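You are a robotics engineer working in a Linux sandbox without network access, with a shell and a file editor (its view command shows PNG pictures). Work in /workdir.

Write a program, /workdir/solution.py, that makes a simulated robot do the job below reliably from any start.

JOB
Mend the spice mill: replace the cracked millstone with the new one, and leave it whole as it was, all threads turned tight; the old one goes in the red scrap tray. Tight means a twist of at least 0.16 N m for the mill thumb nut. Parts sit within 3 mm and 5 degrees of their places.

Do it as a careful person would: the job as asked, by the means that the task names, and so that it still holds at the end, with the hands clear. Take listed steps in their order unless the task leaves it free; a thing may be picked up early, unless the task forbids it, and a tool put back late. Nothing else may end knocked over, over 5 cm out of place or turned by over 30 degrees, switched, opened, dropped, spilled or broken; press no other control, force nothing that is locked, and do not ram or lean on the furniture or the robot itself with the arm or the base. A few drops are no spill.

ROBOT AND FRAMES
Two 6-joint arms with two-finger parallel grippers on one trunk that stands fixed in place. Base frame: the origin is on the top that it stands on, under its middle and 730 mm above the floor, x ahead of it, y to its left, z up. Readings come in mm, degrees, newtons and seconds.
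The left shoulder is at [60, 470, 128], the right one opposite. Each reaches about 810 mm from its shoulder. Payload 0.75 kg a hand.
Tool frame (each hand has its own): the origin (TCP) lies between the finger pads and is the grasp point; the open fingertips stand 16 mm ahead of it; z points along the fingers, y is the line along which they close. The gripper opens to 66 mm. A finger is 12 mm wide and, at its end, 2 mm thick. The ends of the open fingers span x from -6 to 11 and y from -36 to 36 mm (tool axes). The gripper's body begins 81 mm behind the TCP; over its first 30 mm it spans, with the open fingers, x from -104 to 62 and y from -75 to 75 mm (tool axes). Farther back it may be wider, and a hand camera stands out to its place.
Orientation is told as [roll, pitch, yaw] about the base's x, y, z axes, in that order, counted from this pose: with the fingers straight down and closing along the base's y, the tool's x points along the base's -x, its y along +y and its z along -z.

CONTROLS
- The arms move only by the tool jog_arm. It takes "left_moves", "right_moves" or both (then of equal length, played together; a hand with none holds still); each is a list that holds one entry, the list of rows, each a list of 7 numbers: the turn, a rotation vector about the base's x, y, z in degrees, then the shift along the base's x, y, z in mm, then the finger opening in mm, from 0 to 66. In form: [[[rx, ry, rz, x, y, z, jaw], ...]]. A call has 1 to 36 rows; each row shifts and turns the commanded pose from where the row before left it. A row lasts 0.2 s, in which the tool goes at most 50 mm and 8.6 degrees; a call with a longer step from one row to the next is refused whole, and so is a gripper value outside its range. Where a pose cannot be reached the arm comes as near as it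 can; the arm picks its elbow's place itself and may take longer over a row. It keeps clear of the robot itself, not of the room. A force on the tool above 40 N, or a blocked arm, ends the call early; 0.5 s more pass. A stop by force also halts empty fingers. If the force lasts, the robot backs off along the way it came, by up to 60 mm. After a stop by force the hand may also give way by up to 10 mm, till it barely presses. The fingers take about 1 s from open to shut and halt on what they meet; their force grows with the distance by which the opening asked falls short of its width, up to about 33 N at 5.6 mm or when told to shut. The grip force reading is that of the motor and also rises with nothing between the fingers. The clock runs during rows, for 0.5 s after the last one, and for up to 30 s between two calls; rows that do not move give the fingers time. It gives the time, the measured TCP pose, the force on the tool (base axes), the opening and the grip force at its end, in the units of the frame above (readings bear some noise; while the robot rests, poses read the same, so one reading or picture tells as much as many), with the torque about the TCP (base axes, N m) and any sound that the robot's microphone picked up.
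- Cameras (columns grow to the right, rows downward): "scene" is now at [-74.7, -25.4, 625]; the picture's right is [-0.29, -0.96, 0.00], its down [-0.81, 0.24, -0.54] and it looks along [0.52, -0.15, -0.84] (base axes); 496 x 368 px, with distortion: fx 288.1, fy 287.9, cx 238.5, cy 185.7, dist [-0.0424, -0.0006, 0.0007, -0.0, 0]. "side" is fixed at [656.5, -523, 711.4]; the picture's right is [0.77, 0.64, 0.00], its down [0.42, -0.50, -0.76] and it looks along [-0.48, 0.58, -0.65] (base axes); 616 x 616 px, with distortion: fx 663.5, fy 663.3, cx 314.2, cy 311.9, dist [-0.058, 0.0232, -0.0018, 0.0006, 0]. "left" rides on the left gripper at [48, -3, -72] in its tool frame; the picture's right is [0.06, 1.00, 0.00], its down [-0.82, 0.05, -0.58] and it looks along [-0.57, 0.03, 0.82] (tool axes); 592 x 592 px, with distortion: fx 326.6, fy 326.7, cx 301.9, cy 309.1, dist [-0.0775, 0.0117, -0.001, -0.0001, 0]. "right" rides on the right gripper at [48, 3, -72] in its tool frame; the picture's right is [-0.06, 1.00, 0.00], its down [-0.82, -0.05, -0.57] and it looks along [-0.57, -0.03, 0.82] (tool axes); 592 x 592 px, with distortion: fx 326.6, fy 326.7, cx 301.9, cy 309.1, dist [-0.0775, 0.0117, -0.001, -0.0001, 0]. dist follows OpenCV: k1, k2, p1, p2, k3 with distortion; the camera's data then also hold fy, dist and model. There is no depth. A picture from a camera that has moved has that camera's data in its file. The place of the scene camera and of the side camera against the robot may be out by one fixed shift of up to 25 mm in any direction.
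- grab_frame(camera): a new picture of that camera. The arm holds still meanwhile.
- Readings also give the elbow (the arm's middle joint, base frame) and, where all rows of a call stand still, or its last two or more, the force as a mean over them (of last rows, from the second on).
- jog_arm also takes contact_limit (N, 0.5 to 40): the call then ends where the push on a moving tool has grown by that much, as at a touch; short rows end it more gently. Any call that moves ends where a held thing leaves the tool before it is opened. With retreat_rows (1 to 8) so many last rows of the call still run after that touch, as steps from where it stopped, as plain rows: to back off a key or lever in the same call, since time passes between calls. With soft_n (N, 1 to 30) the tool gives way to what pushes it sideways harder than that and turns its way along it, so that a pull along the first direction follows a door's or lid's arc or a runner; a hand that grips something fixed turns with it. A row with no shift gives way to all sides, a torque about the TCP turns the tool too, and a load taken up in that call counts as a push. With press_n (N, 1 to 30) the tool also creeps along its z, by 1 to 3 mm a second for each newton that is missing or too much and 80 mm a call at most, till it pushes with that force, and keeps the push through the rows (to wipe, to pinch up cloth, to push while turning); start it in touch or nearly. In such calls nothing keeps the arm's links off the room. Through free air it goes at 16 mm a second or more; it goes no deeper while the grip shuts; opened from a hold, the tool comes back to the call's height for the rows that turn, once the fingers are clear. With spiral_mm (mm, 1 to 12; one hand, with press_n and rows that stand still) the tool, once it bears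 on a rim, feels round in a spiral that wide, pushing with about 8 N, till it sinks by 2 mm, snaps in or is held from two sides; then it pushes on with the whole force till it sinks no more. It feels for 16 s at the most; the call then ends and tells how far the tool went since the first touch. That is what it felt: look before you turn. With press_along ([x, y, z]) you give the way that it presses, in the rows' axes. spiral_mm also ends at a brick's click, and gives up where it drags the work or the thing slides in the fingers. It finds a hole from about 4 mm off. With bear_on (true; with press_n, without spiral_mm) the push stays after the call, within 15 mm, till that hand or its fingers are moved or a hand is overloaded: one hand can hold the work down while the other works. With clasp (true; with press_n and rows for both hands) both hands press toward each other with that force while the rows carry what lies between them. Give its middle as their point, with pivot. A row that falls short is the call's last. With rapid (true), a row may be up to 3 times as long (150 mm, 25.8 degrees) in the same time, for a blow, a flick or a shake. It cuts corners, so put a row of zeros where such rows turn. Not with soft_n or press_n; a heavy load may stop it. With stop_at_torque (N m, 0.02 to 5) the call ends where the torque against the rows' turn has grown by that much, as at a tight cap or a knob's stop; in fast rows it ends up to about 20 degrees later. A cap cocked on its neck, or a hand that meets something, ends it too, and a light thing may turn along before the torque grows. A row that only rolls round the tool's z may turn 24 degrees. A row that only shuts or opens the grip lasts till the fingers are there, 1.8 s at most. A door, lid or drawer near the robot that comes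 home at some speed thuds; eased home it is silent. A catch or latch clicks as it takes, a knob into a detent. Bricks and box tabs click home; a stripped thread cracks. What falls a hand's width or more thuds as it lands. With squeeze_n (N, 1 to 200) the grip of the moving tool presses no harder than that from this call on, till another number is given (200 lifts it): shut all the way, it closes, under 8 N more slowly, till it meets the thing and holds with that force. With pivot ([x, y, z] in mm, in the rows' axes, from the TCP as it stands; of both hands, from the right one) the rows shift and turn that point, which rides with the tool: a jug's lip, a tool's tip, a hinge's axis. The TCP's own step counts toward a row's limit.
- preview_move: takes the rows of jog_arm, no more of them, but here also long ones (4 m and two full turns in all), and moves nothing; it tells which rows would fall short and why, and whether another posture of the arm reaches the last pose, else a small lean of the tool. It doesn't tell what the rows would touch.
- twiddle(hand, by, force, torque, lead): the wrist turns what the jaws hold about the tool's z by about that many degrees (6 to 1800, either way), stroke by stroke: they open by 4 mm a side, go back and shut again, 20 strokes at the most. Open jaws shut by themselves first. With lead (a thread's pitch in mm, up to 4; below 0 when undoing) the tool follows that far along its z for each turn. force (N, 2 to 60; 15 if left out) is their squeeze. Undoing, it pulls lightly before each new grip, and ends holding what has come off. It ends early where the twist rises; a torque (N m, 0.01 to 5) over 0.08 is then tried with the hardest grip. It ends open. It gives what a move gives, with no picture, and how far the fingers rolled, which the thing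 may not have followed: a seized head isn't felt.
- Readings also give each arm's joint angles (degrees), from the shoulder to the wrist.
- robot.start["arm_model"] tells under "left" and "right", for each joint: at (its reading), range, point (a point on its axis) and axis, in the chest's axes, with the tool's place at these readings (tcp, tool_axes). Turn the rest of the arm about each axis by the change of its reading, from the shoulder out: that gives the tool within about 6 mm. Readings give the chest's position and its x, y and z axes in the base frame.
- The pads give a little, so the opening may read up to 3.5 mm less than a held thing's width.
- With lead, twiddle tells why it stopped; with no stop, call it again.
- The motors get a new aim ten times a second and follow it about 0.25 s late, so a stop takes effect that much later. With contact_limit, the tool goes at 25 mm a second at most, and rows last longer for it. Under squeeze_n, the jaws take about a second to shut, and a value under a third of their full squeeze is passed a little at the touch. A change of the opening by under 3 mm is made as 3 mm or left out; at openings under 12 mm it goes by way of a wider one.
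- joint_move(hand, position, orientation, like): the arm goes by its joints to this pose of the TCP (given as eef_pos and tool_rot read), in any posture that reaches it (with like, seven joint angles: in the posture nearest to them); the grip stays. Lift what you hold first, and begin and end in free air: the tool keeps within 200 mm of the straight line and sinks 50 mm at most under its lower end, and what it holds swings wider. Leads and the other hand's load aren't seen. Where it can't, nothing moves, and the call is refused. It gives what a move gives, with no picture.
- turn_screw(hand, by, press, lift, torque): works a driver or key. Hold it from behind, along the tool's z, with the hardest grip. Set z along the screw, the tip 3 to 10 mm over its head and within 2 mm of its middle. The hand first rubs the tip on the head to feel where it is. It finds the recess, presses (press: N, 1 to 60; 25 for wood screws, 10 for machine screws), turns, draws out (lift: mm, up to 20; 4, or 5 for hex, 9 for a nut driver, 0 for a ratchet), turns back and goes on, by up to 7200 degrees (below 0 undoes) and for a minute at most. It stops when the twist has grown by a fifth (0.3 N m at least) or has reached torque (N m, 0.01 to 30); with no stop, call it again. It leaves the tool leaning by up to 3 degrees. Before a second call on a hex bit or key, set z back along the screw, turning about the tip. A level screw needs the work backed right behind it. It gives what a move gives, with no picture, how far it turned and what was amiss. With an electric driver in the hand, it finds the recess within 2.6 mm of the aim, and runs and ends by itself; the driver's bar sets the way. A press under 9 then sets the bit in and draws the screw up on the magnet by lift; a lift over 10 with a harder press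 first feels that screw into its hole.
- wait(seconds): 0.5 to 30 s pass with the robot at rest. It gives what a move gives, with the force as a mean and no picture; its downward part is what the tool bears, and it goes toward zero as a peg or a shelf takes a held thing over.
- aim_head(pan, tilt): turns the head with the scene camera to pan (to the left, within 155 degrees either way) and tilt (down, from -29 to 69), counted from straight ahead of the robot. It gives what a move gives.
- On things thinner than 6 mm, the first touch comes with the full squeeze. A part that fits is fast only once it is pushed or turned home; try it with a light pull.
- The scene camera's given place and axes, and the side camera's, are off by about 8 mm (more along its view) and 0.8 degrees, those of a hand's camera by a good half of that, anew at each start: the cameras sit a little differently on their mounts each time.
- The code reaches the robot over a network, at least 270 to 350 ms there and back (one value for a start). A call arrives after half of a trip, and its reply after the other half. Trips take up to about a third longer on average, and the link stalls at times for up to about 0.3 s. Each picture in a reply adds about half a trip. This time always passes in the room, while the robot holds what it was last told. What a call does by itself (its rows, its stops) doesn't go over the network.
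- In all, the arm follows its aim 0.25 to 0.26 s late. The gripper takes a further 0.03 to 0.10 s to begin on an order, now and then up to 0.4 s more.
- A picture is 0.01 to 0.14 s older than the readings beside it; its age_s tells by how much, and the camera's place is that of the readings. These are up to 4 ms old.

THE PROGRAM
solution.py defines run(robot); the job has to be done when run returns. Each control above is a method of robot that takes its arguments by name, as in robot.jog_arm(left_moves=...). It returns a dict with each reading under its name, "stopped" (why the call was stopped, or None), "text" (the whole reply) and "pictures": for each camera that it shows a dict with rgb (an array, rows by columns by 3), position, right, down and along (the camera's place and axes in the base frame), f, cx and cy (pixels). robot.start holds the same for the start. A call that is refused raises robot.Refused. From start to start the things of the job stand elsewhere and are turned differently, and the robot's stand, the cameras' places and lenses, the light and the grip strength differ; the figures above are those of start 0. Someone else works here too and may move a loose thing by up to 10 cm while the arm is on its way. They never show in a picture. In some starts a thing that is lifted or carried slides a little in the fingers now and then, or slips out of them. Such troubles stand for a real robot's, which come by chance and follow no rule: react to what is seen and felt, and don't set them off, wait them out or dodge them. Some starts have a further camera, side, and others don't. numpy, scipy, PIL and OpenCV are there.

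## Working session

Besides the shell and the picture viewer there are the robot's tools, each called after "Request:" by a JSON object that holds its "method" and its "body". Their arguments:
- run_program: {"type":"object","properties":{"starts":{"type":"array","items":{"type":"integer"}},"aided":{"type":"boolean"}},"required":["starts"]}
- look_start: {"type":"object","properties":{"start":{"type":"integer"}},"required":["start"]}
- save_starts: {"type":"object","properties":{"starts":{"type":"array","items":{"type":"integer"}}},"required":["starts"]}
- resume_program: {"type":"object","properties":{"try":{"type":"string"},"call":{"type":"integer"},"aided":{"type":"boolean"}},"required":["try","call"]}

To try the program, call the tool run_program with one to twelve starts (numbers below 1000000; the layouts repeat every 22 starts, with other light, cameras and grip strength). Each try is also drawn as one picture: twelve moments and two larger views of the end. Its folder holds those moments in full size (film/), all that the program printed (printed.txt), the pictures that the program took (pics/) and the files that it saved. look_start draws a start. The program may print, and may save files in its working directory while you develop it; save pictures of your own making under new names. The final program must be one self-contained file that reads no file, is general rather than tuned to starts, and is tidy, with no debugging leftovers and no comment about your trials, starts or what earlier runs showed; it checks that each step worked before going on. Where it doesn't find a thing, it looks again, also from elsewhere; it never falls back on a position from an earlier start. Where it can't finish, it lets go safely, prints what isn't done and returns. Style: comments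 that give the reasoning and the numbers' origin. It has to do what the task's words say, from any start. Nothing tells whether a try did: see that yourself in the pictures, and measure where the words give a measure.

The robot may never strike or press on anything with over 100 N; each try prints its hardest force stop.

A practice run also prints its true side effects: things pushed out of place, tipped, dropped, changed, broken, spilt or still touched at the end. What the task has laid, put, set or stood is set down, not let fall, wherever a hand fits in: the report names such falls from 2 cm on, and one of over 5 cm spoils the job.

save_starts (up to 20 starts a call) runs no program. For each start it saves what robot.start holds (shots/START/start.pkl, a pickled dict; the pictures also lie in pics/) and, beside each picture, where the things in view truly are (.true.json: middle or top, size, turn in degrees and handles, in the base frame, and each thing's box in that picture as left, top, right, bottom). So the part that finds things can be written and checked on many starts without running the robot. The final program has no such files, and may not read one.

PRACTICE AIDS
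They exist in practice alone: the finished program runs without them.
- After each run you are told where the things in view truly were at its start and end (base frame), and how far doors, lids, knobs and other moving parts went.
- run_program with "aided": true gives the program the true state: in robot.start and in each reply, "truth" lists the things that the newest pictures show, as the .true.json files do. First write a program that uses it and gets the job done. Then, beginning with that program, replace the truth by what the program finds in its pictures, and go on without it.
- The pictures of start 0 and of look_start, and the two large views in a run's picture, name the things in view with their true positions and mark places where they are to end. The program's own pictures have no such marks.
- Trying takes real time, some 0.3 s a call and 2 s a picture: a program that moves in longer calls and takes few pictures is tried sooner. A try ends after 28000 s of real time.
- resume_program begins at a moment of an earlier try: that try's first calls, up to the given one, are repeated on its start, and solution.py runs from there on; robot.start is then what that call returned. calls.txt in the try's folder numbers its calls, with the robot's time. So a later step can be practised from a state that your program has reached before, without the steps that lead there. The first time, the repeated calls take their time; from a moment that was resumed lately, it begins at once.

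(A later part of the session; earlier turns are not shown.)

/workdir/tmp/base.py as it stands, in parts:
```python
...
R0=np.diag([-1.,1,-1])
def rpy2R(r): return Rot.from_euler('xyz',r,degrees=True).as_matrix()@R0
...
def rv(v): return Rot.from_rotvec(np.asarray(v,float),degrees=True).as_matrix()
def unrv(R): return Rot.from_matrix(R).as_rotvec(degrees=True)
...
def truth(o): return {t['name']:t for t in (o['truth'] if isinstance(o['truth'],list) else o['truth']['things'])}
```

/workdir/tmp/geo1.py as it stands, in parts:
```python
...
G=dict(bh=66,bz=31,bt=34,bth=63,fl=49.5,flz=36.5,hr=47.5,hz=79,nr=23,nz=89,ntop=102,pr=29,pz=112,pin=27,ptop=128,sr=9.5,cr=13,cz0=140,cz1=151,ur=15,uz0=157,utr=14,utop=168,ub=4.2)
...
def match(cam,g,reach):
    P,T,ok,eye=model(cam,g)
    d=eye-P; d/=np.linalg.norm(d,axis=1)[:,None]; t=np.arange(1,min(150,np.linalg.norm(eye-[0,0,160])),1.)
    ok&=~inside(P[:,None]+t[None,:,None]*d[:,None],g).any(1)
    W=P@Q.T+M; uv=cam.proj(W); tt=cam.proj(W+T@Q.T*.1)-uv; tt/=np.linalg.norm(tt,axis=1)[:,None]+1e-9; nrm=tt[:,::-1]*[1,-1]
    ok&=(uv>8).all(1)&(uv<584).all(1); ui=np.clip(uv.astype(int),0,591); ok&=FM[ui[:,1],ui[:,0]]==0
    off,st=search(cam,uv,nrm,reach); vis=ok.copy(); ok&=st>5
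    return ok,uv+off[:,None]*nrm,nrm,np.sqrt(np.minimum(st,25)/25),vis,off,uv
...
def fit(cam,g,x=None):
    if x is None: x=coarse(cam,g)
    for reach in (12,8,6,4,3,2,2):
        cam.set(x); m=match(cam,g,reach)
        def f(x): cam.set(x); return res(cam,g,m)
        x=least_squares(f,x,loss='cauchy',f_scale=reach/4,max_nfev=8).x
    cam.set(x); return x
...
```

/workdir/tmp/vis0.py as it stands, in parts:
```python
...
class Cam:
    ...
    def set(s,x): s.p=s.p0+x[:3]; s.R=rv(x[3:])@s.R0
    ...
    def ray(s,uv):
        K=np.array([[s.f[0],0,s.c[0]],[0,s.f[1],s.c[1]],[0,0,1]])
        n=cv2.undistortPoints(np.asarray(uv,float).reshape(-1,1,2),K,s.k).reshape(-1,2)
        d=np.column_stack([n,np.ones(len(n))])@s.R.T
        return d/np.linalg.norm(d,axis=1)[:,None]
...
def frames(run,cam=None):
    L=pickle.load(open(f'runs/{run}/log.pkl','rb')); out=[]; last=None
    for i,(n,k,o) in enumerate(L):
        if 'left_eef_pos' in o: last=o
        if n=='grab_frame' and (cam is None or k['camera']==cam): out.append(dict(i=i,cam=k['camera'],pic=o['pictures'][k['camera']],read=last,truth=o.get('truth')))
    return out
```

Request:
{"method": "run_program", "body": {"starts": [10,1,4,9], "aided": true}}

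```text
start 10: the program ran to its end; ended at 54 s after 37 calls; force stops 0; side effects: none; picture: runs/005_start10/film.png
truly, at the start (base frame, mm): spice mill base middle [171.0, -23.0, 82.0], turned -91.0 degrees; new millstone middle [201.0, 196.0, 28.0], turned -94.0 degrees; drive sleeve middle [171.0, -23.0, 118.0], turned -91.0 degrees; mill hood middle [171.0, -23.0, 68.0], turned -91.0 degrees; mill hopper middle [171.0, -23.0, 110.0], turned -91.0 degrees; mill crank middle [170.0, -56.0, 157.0], turned -91.0 degrees; mill thumb nut middle [171.0, -23.0, 161.0], turned -91.0 degrees; cracked millstone middle [171.0, -23.0, 73.0], turned -91.0 degrees; scrap top [92.0, -226.0, 4.0], turned -106.0 degrees; leaflet middle [472.0, -80.0, 133.0], turned -73.0 degrees; red scrap tray middle [92.0, -226.0, 15.0], turned -106.0 degrees
truly, at the end (base frame, mm): spice mill base middle [171.0, -23.0, 82.0], turned -91.0 degrees; new millstone middle [201.0, 196.0, 28.0], turned -94.0 degrees; drive sleeve middle [171.0, -23.0, 118.0], turned -91.0 degrees; mill hood middle [171.0, -23.0, 68.0], turned -91.0 degrees; mill hopper middle [171.0, -23.0, 110.0], turned -91.0 degrees; mill crank middle [170.0, -56.0, 157.0], turned -91.0 degrees; mill thumb nut middle [171.0, -23.0, 161.0], turned -91.0 degrees; cracked millstone middle [171.0, -23.0, 73.0], turned -91.0 degrees; scrap top [92.0, -226.0, 4.0], turned -106.0 degrees; red scrap tray middle [92.0, -226.0, 15.0], turned -106.0 degrees; leaflet middle [472.0, -80.0, 133.0], turned -73.0 degrees; millstone board middle [123.0, 220.0, 5.0], turned -100.0 degrees
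 right t 11.0 [170.7, -21.4, 235.4] [-0.8, -1.4, -19.9] F [-1.6, -4.8, -1.9] T [0.1, -0.04, 0.01] w 66.0 0.1 q [76.7, 22.5, 0.0, 57.3, -1.2, 101.1, 96.3]  
 right t 14.0 [170.4, -18.6, 231.2] [-1.2, -0.3, 25.0] F [0.8, 3.7, 1.4] T [-0.03, -0.01, -0.01] w 66.0 0.0 q [76.6, 22.8, 0.0, 57.7, -0.9, 100.3, 51.5]  
 right t 17.0 [170.5, -18.7, 227.5] [-0.4, 0.7, 69.6] F [1.0, 2.3, 1.0] T [-0.05, 0.03, -0.03] w 66.0 0.0 q [76.4, 22.6, 0.0, 58.7, -0.3, 99.4, 6.7]  
 right t 20.0 [170.1, -19.3, 228.8] [0.8, 0.3, 114.8] F [0.9, 2.9, 0.8] T [-0.11, 0.02, 0.0] w 66.0 0.1 q [76.1, 22.6, 0.0, 58.6, 0.5, 99.6, -38.7]  
 right t 23.0 [168.5, -20.5, 234.0] [1.0, -1.0, 159.5] F [-1.5, -2.1, -2.1] T [0.06, -0.04, 0.02] w 66.0 0.0 q [75.9, 22.5, 0.0, 57.7, 1.1, 100.7, -83.4]  
 right t 28.8 [171.0, -82.9, 212.5] [-0.7, 0.4, 69.8] F [1.6, 4.2, 1.5] T [-0.12, 0.02, -0.02] w 66.0 0.1 q [74.3, 8.8, 0.0, 81.9, -0.6, 89.9, 4.5]  
 right t 31.1 [210.7, -64.8, 261.7] [4.0, -9.5, 69.1] F [0.4, -2.0, -2.2] T [0.02, -0.05, 0.0] w 66.0 0.2 q [67.6, 8.4, 0.0, 73.6, 4.2, 88.7, -1.6]  
 right t 33.6 [151.4, -72.5, 233.6] [5.3, 13.7, 70.9] F [-1.5, -2.6, -1.6] T [0.08, -0.02, -0.03] w 66.0 0.1 q [74.1, 19.3, 0.0, 64.0, 6.5, 110.1, 5.3]  
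 right t 36.2 [170.7, -102.1, 196.5] [-14.0, -3.9, 70.9] F [0.4, 4.0, 0.5] T [-0.11, 0.09, -0.02] w 66.0 0.0 q [80.8, 3.6, 0.0, 92.9, -14.6, 82.5, 12.1]  
 right t 38.9 [201.7, -123.6, 229.3] [19.5, -8.6, 67.3] F [-0.4, 0.4, -1.8] T [0.04, -0.08, -0.05] w 66.0 0.2 q [56.9, -1.3, 0.0, 94.0, 20.8, 83.1, -13.7]  
 right t 44.6 [227.6, -329.5, 135.2] [-0.3, 34.1, 69.9] F [0.5, -0.4, 1.5] T [0.04, -0.01, 0.03] w 66.0 0.1 q [50.2, -1.9, 0.0, 117.4, -11.3, 96.8, -17.9]  
 right t 46.8 [227.6, -330.0, 135.0] [-0.2, 34.2, 69.9] F [0.4, 0.4, 0.6] T [0.03, -0.01, -0.02] w 50.0 0.0 q [50.1, -1.9, 0.0, 117.5, -11.3, 96.8, -18.0]  
 right t 49.0 [227.5, -330.7, 134.9] [-0.1, 34.2, 70.0] F [0.2, 0.8, 1.5] T [0.07, -0.02, -0.03] w 35.0 0.0 q [50.0, -1.9, 0.0, 117.5, -11.3, 96.8, -18.1]  
 right t 51.2 [227.3, -331.0, 135.0] [-0.1, 34.4, 70.0] F [-0.1, -1.1, 0.3] T [0.08, -0.04, 0.02] w 20.0 0.1 q [50.0, -1.9, 0.0, 117.5, -11.3, 96.9, -18.1]  
 right t 53.7 [227.8, -331.1, 135.0] [-0.3, 34.5, 69.9] F [-0.3, 0.5, 0.1] T [0.09, -0.02, -0.01] w 0.0 25.6 q [50.0, -1.8, 0.0, 117.6, -11.4, 97.0, -18.0]

start 1: the program ran to its end; ended at 54 s after 37 calls; force stops 0; side effects: none; picture: runs/005_start1/film.png
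truly, at the start (base frame, mm): spice mill base middle [148.0, 65.0, 82.0], turned -112.0 degrees; new millstone middle [178.0, 303.0, 31.0], turned -110.0 degrees; drive sleeve middle [148.0, 65.0, 118.0], turned -112.0 degrees; mill hood middle [148.0, 65.0, 68.0], turned -112.0 degrees; mill hopper middle [148.0, 65.0, 110.0], turned -112.0 degrees; mill crank middle [135.0, 34.0, 157.0], turned -112.0 degrees; mill thumb nut middle [148.0, 65.0, 161.0], turned -112.0 degrees; cracked millstone middle [148.0, 65.0, 73.0], turned -112.0 degrees; scrap top [40.0, -182.0, 4.0], turned -57.0 degrees; leaflet middle [435.0, 3.0, 133.0], turned -101.0 degrees; red scrap tray middle [40.0, -182.0, 15.0], turned -57.0 degrees; millstone board middle [109.0, 279.0, 5.0], turned -114.0 degrees
truly, at the end (base frame, mm): spice mill base middle [148.0, 65.0, 82.0], turned -112.0 degrees; new millstone middle [178.0, 303.0, 31.0], turned -110.0 degrees; drive sleeve middle [148.0, 65.0, 118.0], turned -112.0 degrees; mill hood middle [148.0, 65.0, 68.0], turned -112.0 degrees; mill hopper middle [148.0, 65.0, 110.0], turned -112.0 degrees; mill crank middle [135.0, 34.0, 157.0], turned -112.0 degrees; mill thumb nut middle [148.0, 65.0, 161.0], turned -112.0 degrees; cracked millstone middle [148.0, 65.0, 73.0], turned -112.0 degrees; scrap top [40.0, -182.0, 4.0], turned -57.0 degrees; millstone board middle [109.0, 279.0, 5.0], turned -114.0 degrees; leaflet middle [435.0, 3.0, 133.0], turned -101.0 degrees
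 left t 12.1 [149.1, 63.1, 234.3] [-0.7, -1.1, -159.9] F [-0.3, 3.5, -1.0] T [-0.03, -0.06, 0.02] w 66.0 0.0 q [77.1, 11.8, 0.0, 73.6, 1.1, 95.2, -82.7]  
 left t 15.0 [150.1, 61.9, 233.5] [-0.7, -0.3, -114.8] F [0.5, -0.5, 0.9] T [0.1, 0.05, -0.02] w 66.0 0.1 q [77.2, 11.8, 0.0, 73.7, 0.8, 94.7, -37.6]  
 left t 18.0 [149.4, 61.3, 230.2] [0.1, 0.0, -70.1] F [-0.1, -0.4, 0.0] T [-0.04, 0.02, -0.04] w 66.0 0.0 q [77.7, 11.7, 0.0, 74.4, -0.1, 93.9, 7.6]  
 left t 20.8 [149.7, 63.4, 231.2] [1.1, -0.4, -25.1] F [0.3, 2.4, -2.1] T [-0.11, 0.03, 0.01] w 66.0 0.1 q [78.0, 11.7, 0.0, 74.2, -0.9, 94.7, 52.8]  
 left t 23.7 [150.1, 63.8, 234.2] [1.0, -1.4, 20.1] F [-1.0, 3.4, -2.3] T [-0.13, 0.03, -0.06] w 66.0 0.1 q [78.0, 12.1, 0.0, 73.1, -1.2, 96.0, 98.0]  
 left t 29.5 [147.8, 125.6, 216.1] [-0.5, 0.7, -69.9] F [-0.3, -2.2, 0.6] T [0.06, 0.05, 0.05] w 66.0 0.0 q [75.4, -0.3, 0.0, 92.7, 0.5, 88.3, 5.5]  
 left t 31.8 [187.9, 106.4, 262.8] [3.3, 8.3, -69.9] F [-2.5, 3.3, -1.4] T [-0.1, -0.02, -0.06] w 66.0 0.1 q [72.1, 11.7, 0.0, 68.7, -3.1, 108.1, 1.3]  
 left t 34.3 [130.2, 113.7, 227.0] [-13.0, -6.8, -68.7] F [1.8, -2.6, 1.1] T [0.11, -0.02, -0.01] w 66.0 0.1 q [72.0, -4.6, 0.0, 96.8, 12.8, 80.5, 1.1]  
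 left t 36.8 [147.8, 143.8, 201.2] [13.8, -5.5, -71.6] F [1.2, -3.7, -0.2] T [-0.06, 0.05, 0.01] w 66.0 0.1 q [83.6, -5.9, 0.0, 103.3, -14.8, 80.6, 14.8]  
 left t 39.5 [176.8, 168.2, 233.0] [-9.2, 18.7, -70.8] F [-1.6, 2.6, -1.5] T [-0.11, -0.08, 0.05] w 66.0 0.0 q [64.5, 5.8, 0.0, 84.4, 7.6, 109.3, -3.6]  
 left t 44.8 [231.1, 330.7, 135.6] [0.3, 33.0, -69.8] F [-0.1, -0.6, 0.6] T [-0.09, 0.0, 0.03] w 66.0 0.1 q [49.4, -2.4, 0.0, 117.5, -11.3, 96.1, -18.6]  
 left t 46.9 [231.0, 331.4, 135.5] [0.3, 33.4, -69.8] F [-0.3, -0.8, 1.1] T [-0.09, -0.04, -0.03] w 49.9 0.2 q [49.3, -2.2, 0.0, 117.5, -11.5, 96.3, -18.6]  
 left t 49.0 [231.1, 331.9, 135.3] [0.2, 33.5, -69.9] F [0.4, -0.1, 0.5] T [-0.01, 0.01, 0.04] w 35.0 0.0 q [49.3, -2.2, 0.0, 117.5, -11.5, 96.3, -18.7]  
 left t 51.0 [230.8, 332.3, 135.0] [0.2, 33.6, -69.9] F [-0.1, 0.8, 0.5] T [-0.06, -0.07, 0.0] w 19.9 0.1 q [49.2, -2.2, 0.0, 117.6, -11.5, 96.3, -18.7]  
 left t 53.3 [230.9, 332.5, 134.9] [0.1, 33.7, -70.1] F [0.7, -0.2, 0.6] T [-0.04, 0.0, 0.03] w 0.0 25.9 q [49.2, -2.1, 0.0, 117.6, -11.6, 96.4, -18.9]

start 4: the program ran to its end; ended at 54 s after 37 calls; force stops 0; side effects: none; picture: runs/005_start4/film.png
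truly, at the start (base frame, mm): spice mill base middle [154.0, 3.0, 82.0], turned -116.0 degrees; new millstone middle [195.0, 282.0, 31.0], turned 170.0 degrees; drive sleeve middle [154.0, 3.0, 118.0], turned -116.0 degrees; mill hood middle [154.0, 3.0, 68.0], turned -116.0 degrees; mill hopper middle [154.0, 3.0, 110.0], turned -116.0 degrees; mill crank middle [140.0, -27.0, 157.0], turned -116.0 degrees; mill thumb nut middle [154.0, 3.0, 161.0], turned -116.0 degrees; cracked millstone middle [154.0, 3.0, 73.0], turned -116.0 degrees; scrap top [84.0, -222.0, 4.0], turned -61.0 degrees; leaflet middle [466.0, -46.0, 133.0], turned -103.0 degrees; red scrap tray middle [84.0, -222.0, 15.0], turned -61.0 degrees; millstone board middle [148.0, 260.0, 5.0], turned -95.0 degrees
truly, at the end (base frame, mm): spice mill base middle [154.0, 3.0, 82.0], turned -116.0 degrees; new millstone middle [195.0, 282.0, 31.0], turned 170.0 degrees; drive sleeve middle [154.0, 3.0, 118.0], turned -116.0 degrees; mill hood middle [154.0, 3.0, 68.0], turned -116.0 degrees; mill hopper middle [154.0, 3.0, 110.0], turned -116.0 degrees; mill crank middle [140.0, -27.0, 157.0], turned -116.0 degrees; mill thumb nut middle [154.0, 3.0, 161.0], turned -116.0 degrees; cracked millstone middle [154.0, 3.0, 73.0], turned -116.0 degrees; scrap top [84.0, -222.0, 4.0], turned -61.0 degrees; millstone board middle [148.0, 260.0, 5.0], turned -95.0 degrees; red scrap tray middle [84.0, -222.0, 15.0], turned -61.0 degrees; leaflet middle [466.0, -46.0, 133.0], turned -103.0 degrees
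 left t 11.6 [154.8, 3.4, 234.3] [-0.9, -0.7, -159.6] F [-2.1, 5.5, -2.8] T [-0.11, -0.04, 0.0] w 66.0 0.1 q [78.1, 26.1, 0.0, 51.8, 0.8, 102.9, -81.3]  
 left t 14.5 [156.2, 2.0, 230.0] [-0.8, 0.1, -114.9] F [0.2, -2.5, 1.1] T [0.05, -0.01, 0.01] w 66.0 0.2 q [78.1, 26.1, 0.0, 52.7, 0.6, 101.8, -36.7]  
 left t 17.4 [158.4, 2.6, 230.2] [0.3, 0.5, -69.7] F [-0.2, 2.4, -1.5] T [-0.08, 0.05, -0.02] w 66.0 0.0 q [78.2, 26.1, 0.0, 52.7, -0.2, 101.8, 8.4]  
 left t 20.3 [157.0, 2.6, 231.8] [1.0, -0.3, -24.7] F [-0.9, 3.8, -2.0] T [-0.12, -0.01, -0.02] w 66.0 0.1 q [78.6, 26.1, 0.0, 52.3, -0.8, 102.2, 53.7]  
 left t 23.3 [156.9, 3.4, 235.5] [1.0, -1.3, 20.1] F [-1.2, 5.4, -2.5] T [-0.09, -0.05, -0.01] w 66.0 0.0 q [78.7, 26.7, 0.0, 50.7, -1.1, 103.8, 98.5]  
 left t 29.0 [154.8, 62.1, 211.8] [-0.5, 0.6, -70.2] F [0.8, -4.6, 1.8] T [0.07, 0.06, 0.0] w 66.0 0.1 q [76.6, 12.0, 0.0, 77.5, 0.6, 91.1, 6.4]  
 left t 31.3 [193.6, 43.7, 265.6] [3.4, 8.5, -69.7] F [-1.8, 4.4, -1.4] T [-0.1, -0.02, -0.01] w 66.0 0.0 q [73.8, 28.0, 0.0, 43.0, -3.2, 117.7, 2.6]  
 left t 33.9 [135.8, 51.9, 226.7] [-13.2, -6.7, -68.5] F [1.1, -4.6, 2.4] T [0.11, -0.02, 0.0] w 66.0 0.2 q [73.9, 7.1, 0.0, 82.6, 12.6, 82.6, 3.8]  
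 left t 36.5 [153.5, 81.8, 200.6] [13.7, -5.3, -72.0] F [1.5, -3.5, 0.7] T [-0.11, 0.0, -0.01] w 66.0 0.1 q [83.6, 5.7, 0.0, 89.4, -14.6, 82.8, 13.8]  
 left t 39.2 [181.5, 106.3, 234.0] [-8.6, 18.8, -71.1] F [-1.5, 2.5, -1.0] T [-0.07, -0.05, 0.01] w 66.0 0.0 q [67.6, 17.9, 0.0, 67.2, 8.2, 114.0, 0.0]  
 left t 44.8 [233.9, 332.3, 137.8] [0.2, 33.5, -70.2] F [-0.3, 0.6, -0.2] T [-0.09, -0.04, -0.01] w 66.0 0.1 q [48.9, -2.2, 0.0, 116.9, -11.9, 96.7, -19.5]  
 left t 47.0 [234.0, 332.8, 137.5] [0.2, 33.6, -70.2] F [-0.1, -0.4, 1.9] T [-0.02, 0.0, 0.0] w 50.2 0.0 q [48.9, -2.1, 0.0, 117.0, -11.9, 96.8, -19.5]  
 left t 49.2 [234.0, 333.2, 137.4] [0.0, 33.7, -70.3] F [0.0, 0.0, -0.3] T [-0.07, 0.02, 0.0] w 35.0 0.1 q [48.8, -2.1, 0.0, 117.0, -11.9, 96.8, -19.6]  
 left t 51.3 [234.0, 333.5, 137.5] [0.2, 33.8, -70.0] F [-0.9, 0.9, 0.3] T [-0.1, -0.07, 0.0] w 20.1 0.1 q [48.8, -2.1, 0.0, 117.0, -11.9, 96.8, -19.3]  
 left t 53.4 [234.0, 333.6, 137.3] [0.1, 33.9, -70.0] F [-1.5, 0.7, -1.1] T [-0.09, -0.06, -0.02] w 0.0 26.4 q [48.8, -2.0, 0.0, 117.0, -11.9, 96.8, -19.4]

start 9: the program ran to its end; ended at 55 s after 37 calls; force stops 0; side effects: none; picture: runs/005_start9/film.png
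truly, at the start (base frame, mm): spice mill base middle [153.0, -42.0, 82.0], turned -83.0 degrees; new millstone middle [207.0, 309.0, 29.0], turned 144.0 degrees; drive sleeve middle [153.0, -42.0, 118.0], turned -83.0 degrees; mill hood middle [153.0, -42.0, 68.0], turned -83.0 degrees; mill hopper middle [153.0, -42.0, 110.0], turned -83.0 degrees; mill crank middle [157.0, -75.0, 157.0], turned -83.0 degrees; mill thumb nut middle [153.0, -42.0, 161.0], turned -83.0 degrees; cracked millstone middle [153.0, -42.0, 73.0], turned -83.0 degrees; scrap top [53.0, -223.0, 4.0], turned -93.0 degrees; red scrap tray middle [53.0, -223.0, 15.0], turned -93.0 degrees; millstone board middle [127.0, 260.0, 5.0], turned -105.0 degrees
truly, at the end (base frame, mm): spice mill base middle [153.0, -42.0, 82.0], turned -83.0 degrees; new millstone middle [207.0, 309.0, 29.0], turned 144.0 degrees; drive sleeve middle [153.0, -42.0, 118.0], turned -83.0 degrees; mill hood middle [153.0, -42.0, 68.0], turned -83.0 degrees; mill hopper middle [153.0, -42.0, 110.0], turned -83.0 degrees; mill crank middle [157.0, -75.0, 157.0], turned -83.0 degrees; mill thumb nut middle [153.0, -42.0, 161.0], turned -83.0 degrees; cracked millstone middle [153.0, -42.0, 73.0], turned -83.0 degrees; scrap top [53.0, -223.0, 4.0], turned -93.0 degrees; red scrap tray middle [53.0, -223.0, 15.0], turned -93.0 degrees; millstone board middle [127.0, 260.0, 5.0], turned -105.0 degrees; leaflet middle [490.0, -43.0, 133.0], turned -107.0 degrees
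 right t 11.3 [154.5, -40.2, 233.6] [-1.1, -1.5, -19.8] F [-0.6, -3.9, -2.9] T [0.1, 0.02, -0.01] w 65.9 0.0 q [78.2, 17.4, 0.0, 65.5, -1.3, 98.3, 97.7]  
 right t 14.4 [153.8, -37.0, 229.3] [-1.3, -0.6, 24.8] F [1.1, 3.9, 1.5] T [-0.06, -0.01, -0.02] w 65.9 0.0 q [78.3, 17.5, 0.0, 66.2, -1.3, 96.9, 53.3]  
 right t 17.3 [153.5, -36.5, 228.2] [-0.4, 0.4, 70.0] F [0.6, 1.7, -0.2] T [0.0, -0.02, -0.02] w 65.9 0.1 q [78.0, 17.5, 0.0, 66.5, -0.3, 96.6, 7.9]  
 right t 20.3 [153.2, -37.6, 228.7] [1.0, 0.1, 114.7] F [0.3, -1.1, -1.0] T [0.08, -0.04, -0.01] w 65.9 0.1 q [77.5, 17.4, 0.0, 66.5, 0.7, 96.8, -37.1]  
 right t 23.3 [153.2, -38.6, 232.5] [1.0, -1.2, 159.9] F [-0.9, -3.1, -1.8] T [0.1, 0.0, 0.02] w 65.9 0.0 q [77.2, 17.4, 0.0, 65.7, 1.3, 97.7, -82.6]  
 right t 29.1 [151.9, -102.0, 216.3] [-0.1, 0.1, 69.7] F [0.7, 4.8, 1.7] T [-0.1, 0.0, -0.02] w 65.9 0.0 q [76.0, 3.9, 0.0, 87.5, -0.1, 88.8, 6.3]  
 right t 31.6 [193.3, -84.7, 258.1] [3.6, -9.0, 69.8] F [-0.7, 0.0, -2.3] T [-0.09, -0.03, -0.01] w 65.9 0.1 q [69.1, 3.6, 0.0, 80.4, 3.7, 87.1, -0.9]  
 right t 34.2 [133.4, -91.2, 238.5] [5.2, 13.5, 70.3] F [-1.0, -4.1, -2.4] T [0.06, -0.06, 0.01] w 65.9 0.1 q [75.7, 14.2, 0.0, 70.5, 6.8, 108.2, 7.3]  
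 right t 36.8 [153.9, -119.9, 195.8] [-13.9, -3.8, 71.2] F [0.1, 3.6, 1.3] T [-0.08, 0.01, -0.01] w 65.9 0.0 q [82.9, -0.1, 0.0, 97.6, -14.6, 82.0, 14.0]  
 right t 39.7 [182.3, -142.7, 229.5] [19.3, -8.9, 67.2] F [0.8, 1.9, 0.2] T [0.0, -0.08, 0.02] w 65.9 0.0 q [58.0, -6.6, 0.0, 99.8, 20.7, 81.7, -12.9]  
 right t 45.5 [226.6, -331.3, 135.5] [-0.2, 33.6, 70.2] F [0.4, 0.3, 0.5] T [0.03, 0.03, -0.02] w 65.9 0.1 q [50.1, -2.6, 0.0, 118.0, -11.2, 96.4, -18.3]  
 right t 47.7 [226.6, -331.8, 134.9] [-0.1, 33.7, 70.3] F [-0.4, 0.2, 1.1] T [0.02, 0.03, -0.02] w 49.9 0.1 q [50.0, -2.6, 0.0, 118.1, -11.3, 96.4, -18.4]  
 right t 49.9 [226.5, -332.0, 134.7] [-0.1, 33.8, 70.3] F [-0.4, 0.1, 0.5] T [-0.02, 0.0, -0.03] w 35.1 0.0 q [50.0, -2.5, 0.0, 118.1, -11.3, 96.4, -18.4]  
 right t 52.1 [226.5, -332.3, 134.5] [0.0, 33.9, 70.3] F [0.6, -0.3, 0.5] T [-0.01, -0.01, -0.02] w 19.9 0.0 q [49.9, -2.5, 0.0, 118.1, -11.3, 96.4, -18.5]  
 right t 54.3 [226.3, -332.6, 134.3] [0.1, 34.0, 70.3] F [-1.0, -0.4, 0.8] T [0.03, -0.02, -0.04] w 0.0 26.3 q [49.9, -2.4, 0.0, 118.2, -11.3, 96.5, -18.5]
```

```bash
cd /workdir; P=runs/005_start10/pics; python3 tmp/mont.py $(ls $P/*_right.png | tail -5 | sed -n '1p;3p;5p') $(ls runs/005_start4/pics/*_left.png | tail -5 | sed -n '1p;3p;5p') -c 3 -s 592 -o tmp/m1.png
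```

```text
(no output)
```

View /workdir/tmp/m1.png

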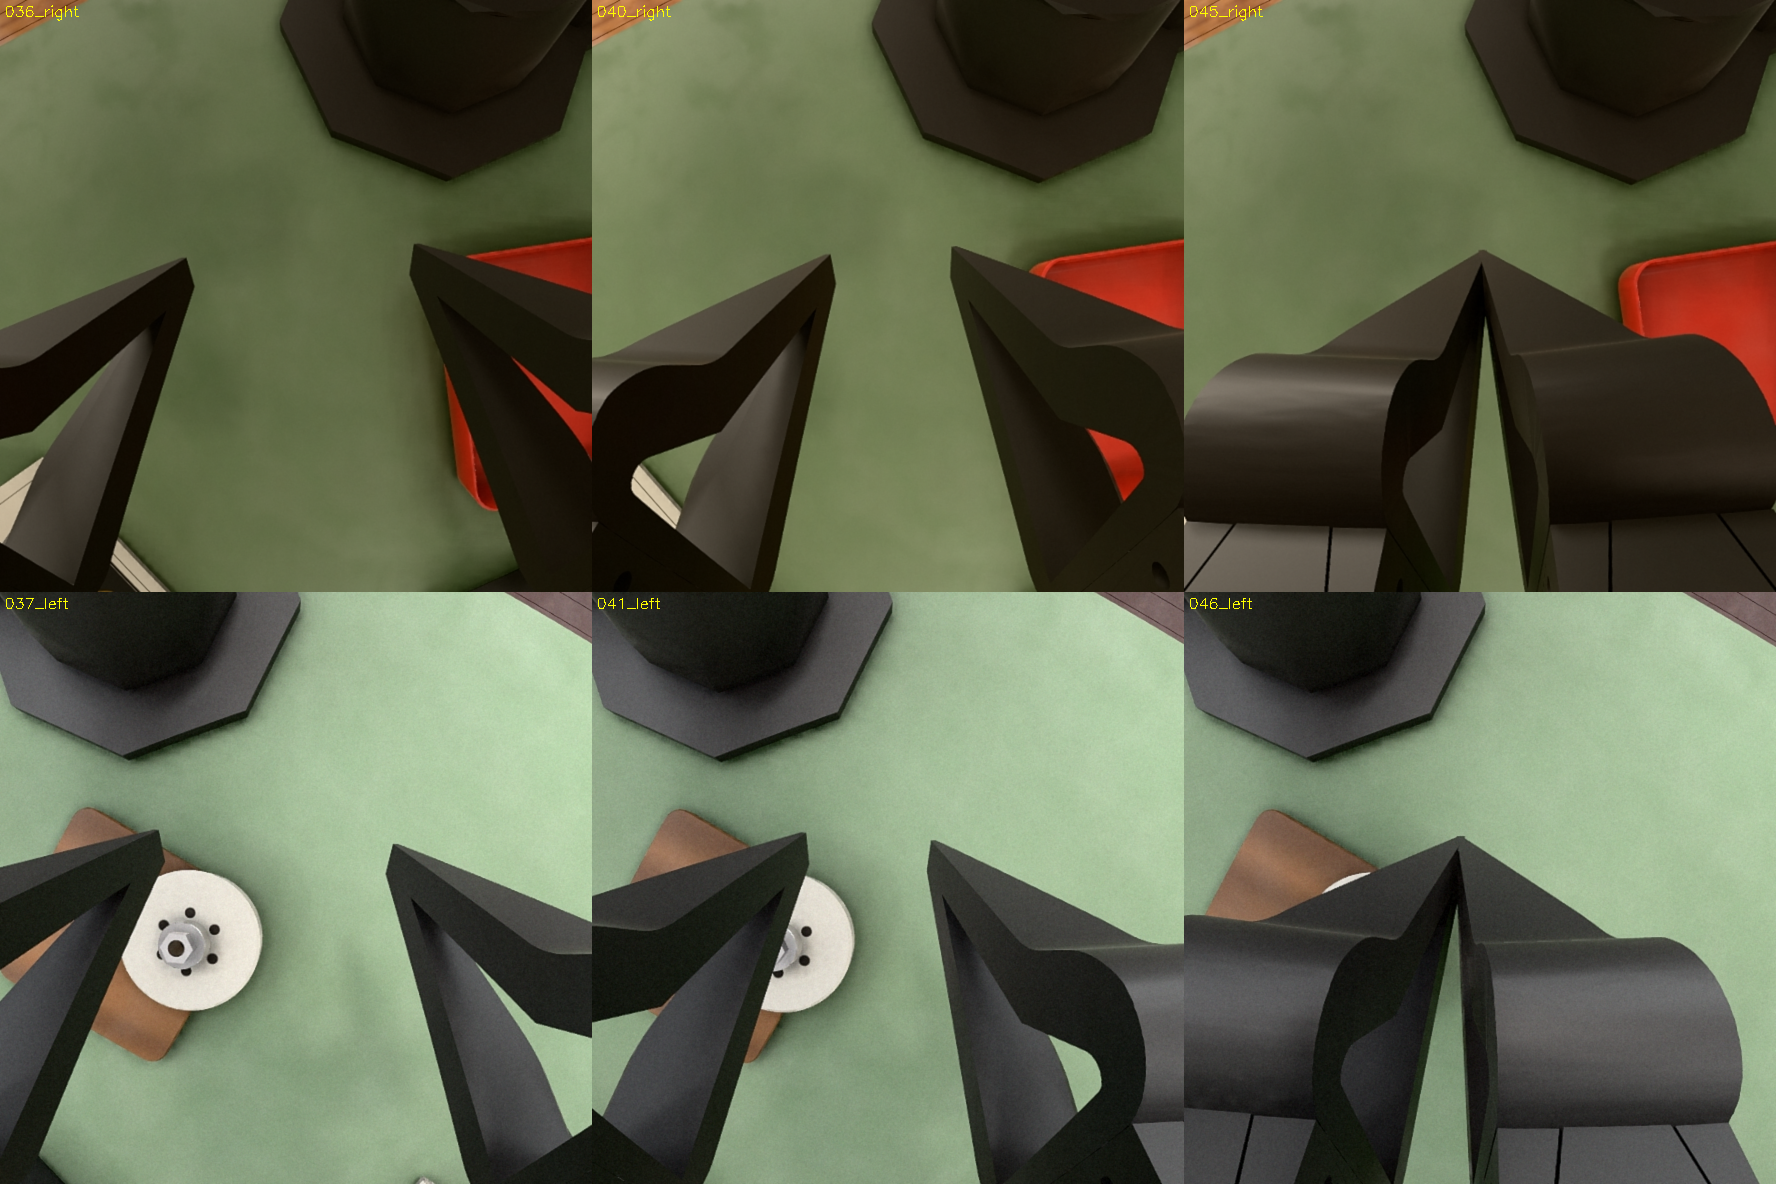

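```bash
cd /workdir; cat > tmp/cal1.py <<'E'
import sys; sys.path.insert(0,'tmp')
from geo1 import *
import geo1
G.update({'bz': 30.3, 'bt': 34.3, 'bth': 63.5, 'fl': 49.6, 'flz': 36.5, 'hr': 47, 'hz': 78.7, 'nr': 23.1, 'nz': 89.0, 'ntop': 102, 'pr': 29, 'pz': 110.6, 'pin': 26.6, 'ptop': 127.7, 'sr': 9.95, 'cr': 12.5, 'cz0': 140.5, 'cz1': 151.0, 'ur': 14.9, 'uz0': 157.0, 'utr': 14.06, 'utop': 168.0, 'ub': 4.11})
out={}
for run in ('005_start10','005_start1','005_start4','005_start9'):
    F=frames(run); T=truth(F[0]); b=T['spice mill base']; geo1.M=np.array(b['centre'])*[1,1,0]; geo1.Q=rv([0,0,b['yaw']])
    out[run]=[]
    for f in F[:10]:
        c=Cam(f['pic']); x=fit(c,G); m=match(c,G,2); q=(m[0]&(abs(m[5])<1)).sum()/m[4].sum()
        p=np.array(f['read'][f['cam']+'_eef_pos']); 
        print(run,np.round(x,2),'tcp err',np.round(c.p+rv(x[3:])@(p-c.p0)-p,1),round(q,2))
        out[run].append(dict(p=c.p,R=c.R,p0=c.p0,R0=c.R0,read={k:v for k,v in f['read'].items() if k not in('pictures','truth')},side=f['cam'],q=q))
pickle.dump(out,open('tmp/cal1.pkl','wb'))
E
python3 tmp/cal1.py
```

```text
005_start10 [ 6.   -3.51 -0.3  -0.4   1.52 -0.42] tcp err [ 4.  -4.3 -1.3] 0.78
005_start10 [ 5.24 -3.97  0.   -0.08  1.63 -0.48] tcp err [ 3.3 -4.4 -1.3] 0.75
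005_start10 [ 5.31 -4.82 -0.69  0.01  1.88 -0.47] tcp err [ 3.3 -5.  -1.3] 0.8
005_start10 [ 5.15 -5.5  -2.11 -0.02  2.01 -0.6 ] tcp err [ 3.1 -5.3 -1.5] 0.78
005_start10 [ 6.11 -5.68 -3.09 -0.18  2.16 -0.59] tcp err [ 3.7 -5.4 -1.4] 0.77
005_start10 [ 3.49 -5.02 -0.9   0.1   1.89 -0.87] tcp err [ 1.8 -5.2 -1.4] 0.79
005_start10 [ 2.85 -4.78 -0.7   0.29  1.78 -0.63] tcp err [ 1.5 -4.7 -1. ] 0.87
005_start10 [ 4.91 -4.8   0.95 -0.01  1.91 -0.51] tcp err [ 2.5 -4.9  0.8] 0.81
005_start10 [ 3.95 -5.49 -2.12 -0.17  1.92 -1.02] tcp err [ 2.5 -6.3 -3.4] 0.91
005_start10 [ 1.09 -4.18  0.14  0.75  1.72 -0.89] tcp err [ 0.2 -3.4  0.9] 0.85
005_start1 [-1.3  -7.8   3.7   0.18 -4.54 -3.16] tcp err [ 3.5 -5.2  0.2] 0.76
005_start1 [-0.13 -6.26  2.15  0.24 -4.67 -3.06] tcp err [ 3.4 -5.1  0.6] 0.8
005_start1 [-0.37 -5.28 -0.83  0.61 -4.71 -3.17] tcp err [ 3.  -5.7  0.4] 0.76
005_start1 [-1.02 -4.78 -4.5   0.88 -4.43 -2.93] tcp err [ 3.5 -6.1 -1.1] 0.74
005_start1 [-2.52 -4.68 -3.91  0.77 -4.22 -2.7 ] tcp err [ 3.5 -6.  -0.2] 0.72
005_start1 [ 1.22 -4.56 -0.78  0.78 -4.72 -3.32] tcp err [ 4.6 -4.7  0.2] 0.72
005_start1 [-0.51 -6.6   0.7   1.07 -4.34 -2.71] tcp err [ 3.8 -6.2  1.7] 0.81
005_start1 [ 1.78 -3.75 -2.55  0.83 -5.   -3.13] tcp err [ 4.3 -3.3 -2.6] 0.73
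005_start1 [ 1.12 -2.76  1.79 -0.01 -4.78 -3.84] tcp err [ 3.2 -5.3  4.9] 0.77
005_start1 [ 0.83 -6.17 -1.17  1.33 -4.04 -3.29] tcp err [ 5.3 -4.3 -1.6] 0.75
005_start4 [ 2.38 -3.04 -2.13 -0.74  1.37  2.04] tcp err [ 1.4 -5.6 -0.8] 0.7
005_start4 [ 5.61 -0.63 -1.89 -0.76  0.95  2.26] tcp err [ 6.2 -2.3 -1. ] 0.78
005_start4 [ 6.21  2.98 -1.81 -0.42  0.66  2.27] tcp err [ 7.1  3.2 -1.7] 0.74
005_start4 [ 4.14  5.84 -1.65  0.11  0.7   2.22] tcp err [ 3.9  7.7 -2.2] 0.82
005_start4 [ 0.26  7.13 -0.55  0.27  0.99  2.33] tcp err [-1.8  9.2 -1.2] 0.73
005_start4 [ 5.39  2.17 -1.54 -0.29  0.7   2.54] tcp err [ 6.4  2.6 -1.5] 0.76
005_start4 [ 7.1   3.42 -1.26 -0.53  0.36  1.97] tcp err [ 7.7  3.4 -1.1] 0.73
005_start4 [ 5.14  1.56 -2.13 -0.06  1.15  2.57] tcp err [ 6.4  1.9 -2.2] 0.78
005_start4 [ 5.58  3.5  -0.47 -1.02  0.68  2.55] tcp err [ 6.8  4.  -0.1] 0.69
005_start4 [ 4.74  2.31 -2.78  0.2   0.02  2.28] tcp err [ 5.7  2.6 -2.9] 0.76
005_start9 [14.31 -8.24  4.2  -1.52  2.66 -3.98] tcp err [  9.4 -13.1   2.8] 0.69
005_start9 [11.46 -3.25  5.08 -1.33  2.9  -4.22] tcp err [ 8.8 -8.2  2.5] 0.73
005_start9 [ 6.3  -1.9   4.47 -1.22  3.47 -4.16] tcp err [ 4.9 -4.8  2.5] 0.76
005_start9 [ 1.38 -4.25  2.33 -1.61  3.82 -4.27] tcp err [-0.2 -4.8  2.4] 0.77
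005_start9 [-0.17 -9.55  0.4  -2.12  3.8  -4.26] tcp err [-3.4 -8.6  2.8] 0.71
005_start9 [ 5.   -0.86  4.64 -1.21  3.58 -4.65] tcp err [ 3.9 -3.9  2.6] 0.79
005_start9 [ 4.3  -1.43  5.51 -0.8   4.38 -4.08] tcp err [ 3.2 -3.6  3.4] 0.84
005_start9 [ 7.81 -0.61  4.67 -1.83  2.83 -3.7 ] tcp err [ 5.6 -3.6  3.5] 0.87
005_start9 [ 2.99 -2.42  1.56 -0.41  2.26 -5.35] tcp err [ 4.2 -6.3 -0.2] 0.61
005_start9 [ 4.95 -1.29  7.52 -0.54  4.97 -3.71] tcp err [ 3.6 -2.   6.8] 0.86
```

```bash
cd /workdir; cat > tmp/kin0.py <<'E'
from base import *
class Kin:
    def __init__(s,start,side):
        m=start['arm_model'][side]; J=[0,1,3,4,5,6]; s.J=J
        s.at=np.array(m['at'])[J]; s.pt=np.array(m['point'])[J]+[0,0,128]; s.ax=np.array(m['axis'])[J]; s.ax/=np.linalg.norm(s.ax,axis=1)[:,None]
        s.tcp=np.array(m['tcp'])+[0,0,128]; u,_,vt=np.linalg.svd(np.array(m['tool_axes']).T); s.R=u@vt
    def fk(s,q):
        R=np.eye(3); t=np.zeros(3); P=[];A=[]
        for j in range(6):
            P.append(R@s.pt[j]+t); A.append(R@s.ax[j]); Rj=rv(s.ax[j]*(q[j]-s.at[j])); t=t+R@(s.pt[j]-Rj@s.pt[j]); R=R@Rj
        return R@s.tcp+t,R@s.R,np.array(P),np.array(A)
    def grav(s,q):
        p,R,P,A=s.fk(q)
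        com=[(1,.79,P[1]+.72*(P[2]-P[1])),(2,.32,(P[2]+P[3])/2),(3,.41,(P[3]+P[4])/2),(4,.115,P[4]+.4*(P[5]-P[4])),(5,.6,p-R[:,2]*105)]
        return np.array([sum(A[j]@np.cross(c-P[j],[0,0,-9.81e-3*m]) for k,m,c in com if k>=j) for j in range(6)])
E
cat > tmp/cal2.py <<'E'
import sys; sys.path.insert(0,'tmp')
from vis0 import *
from kin0 import Kin
np.set_printoptions(suppress=True,precision=2,linewidth=170)
D=pickle.load(open('tmp/cal1.pkl','rb'))
for run,d in D.items():
    st=pickle.load(open(f'runs/{run}/log.pkl','rb'))[0][2]; side=d[0]['side']; K=Kin(st,side)
    for e in d:
        e['j']=np.array(e['read'][side+'_joint angles'])[K.J]; e['fk']=K.fk(e['j']); e['g']=K.grav(e['j'])
        e['tp']=np.array(e['read'][side+'_eef_pos']); e['tR']=rpy2R(e['read'][side+'_tool_rot'])
    if run.endswith('10'):
        for e in d: print(e['fk'][0]-e['tp'],unrv(e['fk'][1]@e['tR'].T),e['tR'].T@(e['p0']-e['tp']),unrv(e['tR'].T@e['R0']),e['g'])
    def f(v,flex):
        out=[]
        for e in d:
            dq=v[:6]+(v[12:18]*e['g'] if flex else 0)
            p1,R1,_,_=K.fk(e['j']+dq); p0,R0_,_,_=e['fk']; dR=R1@R0_.T
            cp=p1+dR@(e['p0']-p0+e['tR']@v[6:9]); cR=dR@e['tR']@rv(v[9:12])@e['tR'].T@e['R0']
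            # residual expressed at a point near the mill's top
            look=e['p']+e['R'][:,2]*150; E=cR@e['R'].T
            out.append(np.r_[cp+E@(look-e['p'])-look,unrv(E)*2])
        return np.r_[np.concatenate(out),v[:6]/2*.3,v[6:9]/4*.3,v[9:12]/.5*.3,v[12:18]/.5*.3]
    for flex in (0,1):
        s=least_squares(f,np.zeros(18),args=(flex,)); r=s.fun[:6*len(d)].reshape(-1,6)
        print(run,'flex',flex,'dq',s.x[:6],'mount',s.x[6:12],'fl',s.x[12:],'rms',np.sqrt((r**2).mean(0)))
    print(r)
E
python3 tmp/cal2.py
```

```text
[-0.31 -0.05  0.42] [0.06 0.06 0.04] [ 47.71   2.8  -71.63] [-26.84 -28.51  90.24] [ 0.    6.71  3.36  0.01 -0.01 -0.  ]
[ 0.29 -0.47  0.09] [-0.    0.06 -0.1 ] [ 47.42   2.25 -71.41] [-26.87 -28.61  90.23] [ 0.    6.75  3.37  0.01 -0.01 -0.  ]
[-0.29 -0.1   0.22] [ 0.09 -0.01  0.01] [ 47.69   2.9  -71.14] [-26.92 -28.59  90.24] [ 0.    6.74  3.38  0.   -0.01  0.  ]
[-0.4   0.13 -0.55] [-0.01  0.09  0.04] [ 47.59   2.76 -71.22] [-26.91 -28.58  90.28] [ 0.    6.74  3.37 -0.01 -0.01  0.  ]
[ 0.34 -0.24 -0.25] [-0.01  0.02 -0.06] [ 47.87   2.95 -71.21] [-26.87 -28.54  90.3 ] [ 0.    6.72  3.36 -0.01 -0.01  0.  ]
[-0.02  0.04 -0.53] [-0.08  0.08 -0.04] [ 47.47   2.84 -71.31] [-26.86 -28.55  90.3 ] [ 0.    5.49  3.42  0.01 -0.01 -0.  ]
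[ 0.42 -0.1  -0.44] [-0.06 -0.02 -0.04] [ 47.49   2.62 -71.31] [-26.82 -28.55  90.18] [ 0.    5.52  3.49 -0.04  0.1  -0.  ]
[-0.35 -0.3  -0.27] [-0.06  0.07  0.01] [ 47.64   2.8  -71.5 ] [-26.86 -28.5   90.29] [ 0.    6.33  3.26 -0.06 -0.14  0.  ]
[-0.56 -0.12 -0.16] [-0.1  -0.01  0.01] [ 47.73   2.98 -71.55] [-26.79 -28.57  90.19] [ 0.    4.96  3.41  0.15  0.01 -0.  ]
[ 0.09  0.13 -0.42] [-0.1  -0.02  0.02] [ 47.33   2.78 -71.52] [-26.8  -28.55  90.21] [ 0.    4.51  3.47 -0.21  0.04  0.  ]
005_start10 flex 0 dq [-1.37 -0.28  0.4   1.75  0.65 -0.5 ] mount [ 0.62  0.41  1.73 -0.07 -0.3  -0.05] fl [0. 0. 0. 0. 0. 0.] rms [0.23 0.18 0.31 0.15 0.09 0.16]
005_start10 flex 1 dq [-1.36 -0.53 -0.13  1.74  0.57 -0.5 ] mount [ 0.5   0.39  1.55 -0.08 -0.27 -0.04] fl [-0.    0.03  0.19 -0.03 -0.39  0.  ] rms [0.24 0.13 0.25 0.14 0.11 0.15]
[[-0.14 -0.11 -0.09  0.13  0.12 -0.17]
 [ 0.2  -0.21 -0.07 -0.1   0.05 -0.11]
 [ 0.1  -0.03  0.01 -0.07 -0.07 -0.16]
 [ 0.27 -0.04  0.26 -0.11  0.08  0.11]
 [ 0.11 -0.13  0.29 -0.14 -0.05  0.16]
 [-0.22  0.13  0.04 -0.04 -0.06  0.07]
 [ 0.28 -0.04 -0.32  0.07 -0.09  0.16]
 [-0.35  0.24 -0.46  0.27  0.08 -0.21]
 [-0.39  0.05  0.38 -0.13 -0.24 -0.17]
 [-0.06  0.11 -0.1   0.2  -0.12  0.14]]
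005_start1 flex 0 dq [ 1.67  0.76 -0.37 -4.26 -0.91 -1.43] mount [ 0.12 -1.   -3.17 -0.46  0.03  0.12] fl [0. 0. 0. 0. 0. 0.] rms [0.36 0.65 0.75 0.41 0.16 0.26]
005_start1 flex 1 dq [ 1.67  0.68 -2.24 -4.26 -1.09 -1.44] mount [ 0.02 -1.02 -3.79 -0.47  0.07  0.11] fl [-0.    0.01  0.6  -0.81 -0.55  0.  ] rms [0.29 0.6  0.66 0.42 0.18 0.27]
[[-0.11  0.26 -0.4  -0.49  0.18  0.45]
 [-0.27  0.2  -0.78 -0.04 -0.07  0.24]
 [-0.06  0.41 -0.37 -0.09  0.03  0.36]
 [-0.45  0.27  1.35 -0.14  0.04 -0.07]
 [-0.12 -0.08  0.29  0.04  0.38 -0.42]
 [ 0.09 -0.02  0.43 -0.12  0.12 -0.25]
 [ 0.08  0.32 -0.87 -0.22 -0.09  0.11]
 [ 0.13  0.64  0.57 -0.22  0.36  0.05]
 [ 0.04 -1.63 -0.52  1.09 -0.04 -0.24]
 [ 0.72  0.18  0.1  -0.47  0.01  0.12]]
005_start4 flex 0 dq [-0.53 -0.29  0.27  1.24  0.08  1.78] mount [-0.97  6.72  2.59 -0.43 -0.37 -0.21] fl [0. 0. 0. 0. 0. 0.] rms [0.19 0.31 0.57 0.28 0.11 0.18]
005_start4 flex 1 dq [-0.53 -0.51  0.98  1.24  0.04  1.78] mount [-1.05  6.7   2.56 -0.44 -0.34 -0.22] fl [-0.    0.03 -0.19  0.01  0.35 -0.  ] rms [0.19 0.29 0.52 0.29 0.1  0.17]
[[-0.07 -0.48 -0.54  0.12 -0.06  0.48]
 [-0.11 -0.36 -0.49  0.22 -0.05  0.05]
 [ 0.15 -0.15  0.26  0.16 -0.    0.03]
 [ 0.18  0.14  0.93 -0.08 -0.    0.09]
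 [ 0.27 -0.23  0.03  0.12  0.02 -0.16]
 [ 0.08  0.28  0.11 -0.22 -0.07 -0.05]
 [-0.4  -0.03 -0.39  0.22 -0.1   0.08]
 [-0.22  0.37  0.3  -0.12 -0.18 -0.02]
 [ 0.12 -0.2  -0.73  0.43  0.1  -0.01]
 [-0.06  0.35  0.65 -0.68  0.2  -0.16]]
005_start9 flex 0 dq [-1.95 -0.13  0.03  2.73  2.69  2.43] mount [-5.95 -0.3  -1.16 -0.45 -0.54  0.2 ] fl [0. 0. 0. 0. 0. 0.] rms [0.93 0.42 0.5  0.35 0.65 0.27]
005_start9 flex 1 dq [-1.92 -0.44  2.2   2.7   2.43  2.44] mount [-6.11 -0.34 -2.2  -0.48 -0.49  0.2 ] fl [ 0.    0.04 -0.55 -0.3  -0.58  0.  ] rms [0.92 0.36 0.26 0.33 0.65 0.28]
[[ 0.03 -0.42 -0.08 -0.39 -0.46 -0.42]
 [ 0.73  0.08 -0.21  0.01 -0.17 -0.09]
 [ 1.15  0.27 -0.2  -0.26 -0.2  -0.18]
 [ 0.94  0.53  0.36 -0.24 -0.11  0.12]
 [ 0.39  0.66  0.54 -0.3  -0.03  0.27]
 [-0.41 -0.11  0.04  0.07 -0.26  0.1 ]
 [ 0.27 -0.45 -0.1   0.2  -0.68  0.12]
 [-0.84  0.1  -0.    0.1   0.3  -0.66]
 [-1.27  0.15  0.18 -0.79  1.57  0.19]
 [-1.73  0.24 -0.36  0.16 -0.89 -0.04]]
```

```bash
cd /workdir; cat > tmp/fing.py <<'E'
import sys; sys.path.insert(0,'tmp')
from vis0 import *
from mont import mont
np.set_printoptions(suppress=True,precision=2,linewidth=170)
MT={'005_start10':[0.62,0.41,1.73,-0.07,-0.3,-0.05],'005_start1':[0.12,-1.,-3.17,-0.46,0.03,0.12],'005_start4':[-0.97,6.72,2.59,-0.43,-0.37,-0.21],'005_start9':[-5.95,-0.3,-1.16,-0.45,-0.54,0.2]}
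data=[]
for k,run in enumerate(MT):
    for f in frames(run)[10:14]:
        c=Cam(f['pic']); s=f['cam']; tp=np.array(f['read'][s+'_eef_pos']); tR=rpy2R(f['read'][s+'_tool_rot'])
        print(s,tR.T@(c.p-tp),unrv(tR.T@c.R))
        sg=1 if s=='right' else -1
        c.p0=np.array([47.6,2.8*sg,-71.4]); c.R0=tR.T@c.R; c.set(np.array(MT[run])); data.append((k,c,f['read'][s+'_width']))
c=data[0][1]
for uv,y in (((186,258),-33),((194,286),-33),((108,570),-35),((415,244),33),((409,275),33),((515,560),35),((0,329),-50),((592,293),50)):
    d=c.ray([uv])[0]; print(uv,c.p+d*(y-c.p[1])/d[1])
E
python3 tmp/fing.py | tail -14
```

```text
left [ 47.85  -2.81 -71.46] [-28.09 -26.46  83.67]
left [ 47.51  -2.89 -71.22] [-28.04 -26.51  83.6 ]
right [ 47.65   2.97 -71.36] [-26.95 -28.51  90.32]
right [ 47.42   2.63 -71.63] [-26.95 -28.51  90.37]
right [ 47.55   2.63 -71.55] [-27.   -28.52  90.36]
right [ 47.48   2.48 -71.35] [-27.   -28.51  90.34]
(186, 258) [  7.76 -33.    16.04]
(194, 286) [ -1.83 -33.    16.04]
(108, 570) [-18.06 -35.   -52.88]
(415, 244) [ 8.56 33.   15.17]
(409, 275) [-2.24 33.   16.52]
(515, 560) [-17.14  35.   -53.04]
(0, 329) [ 18.4  -50.   -29.15]
(592, 293) [ 17.84  50.   -26.47]
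```

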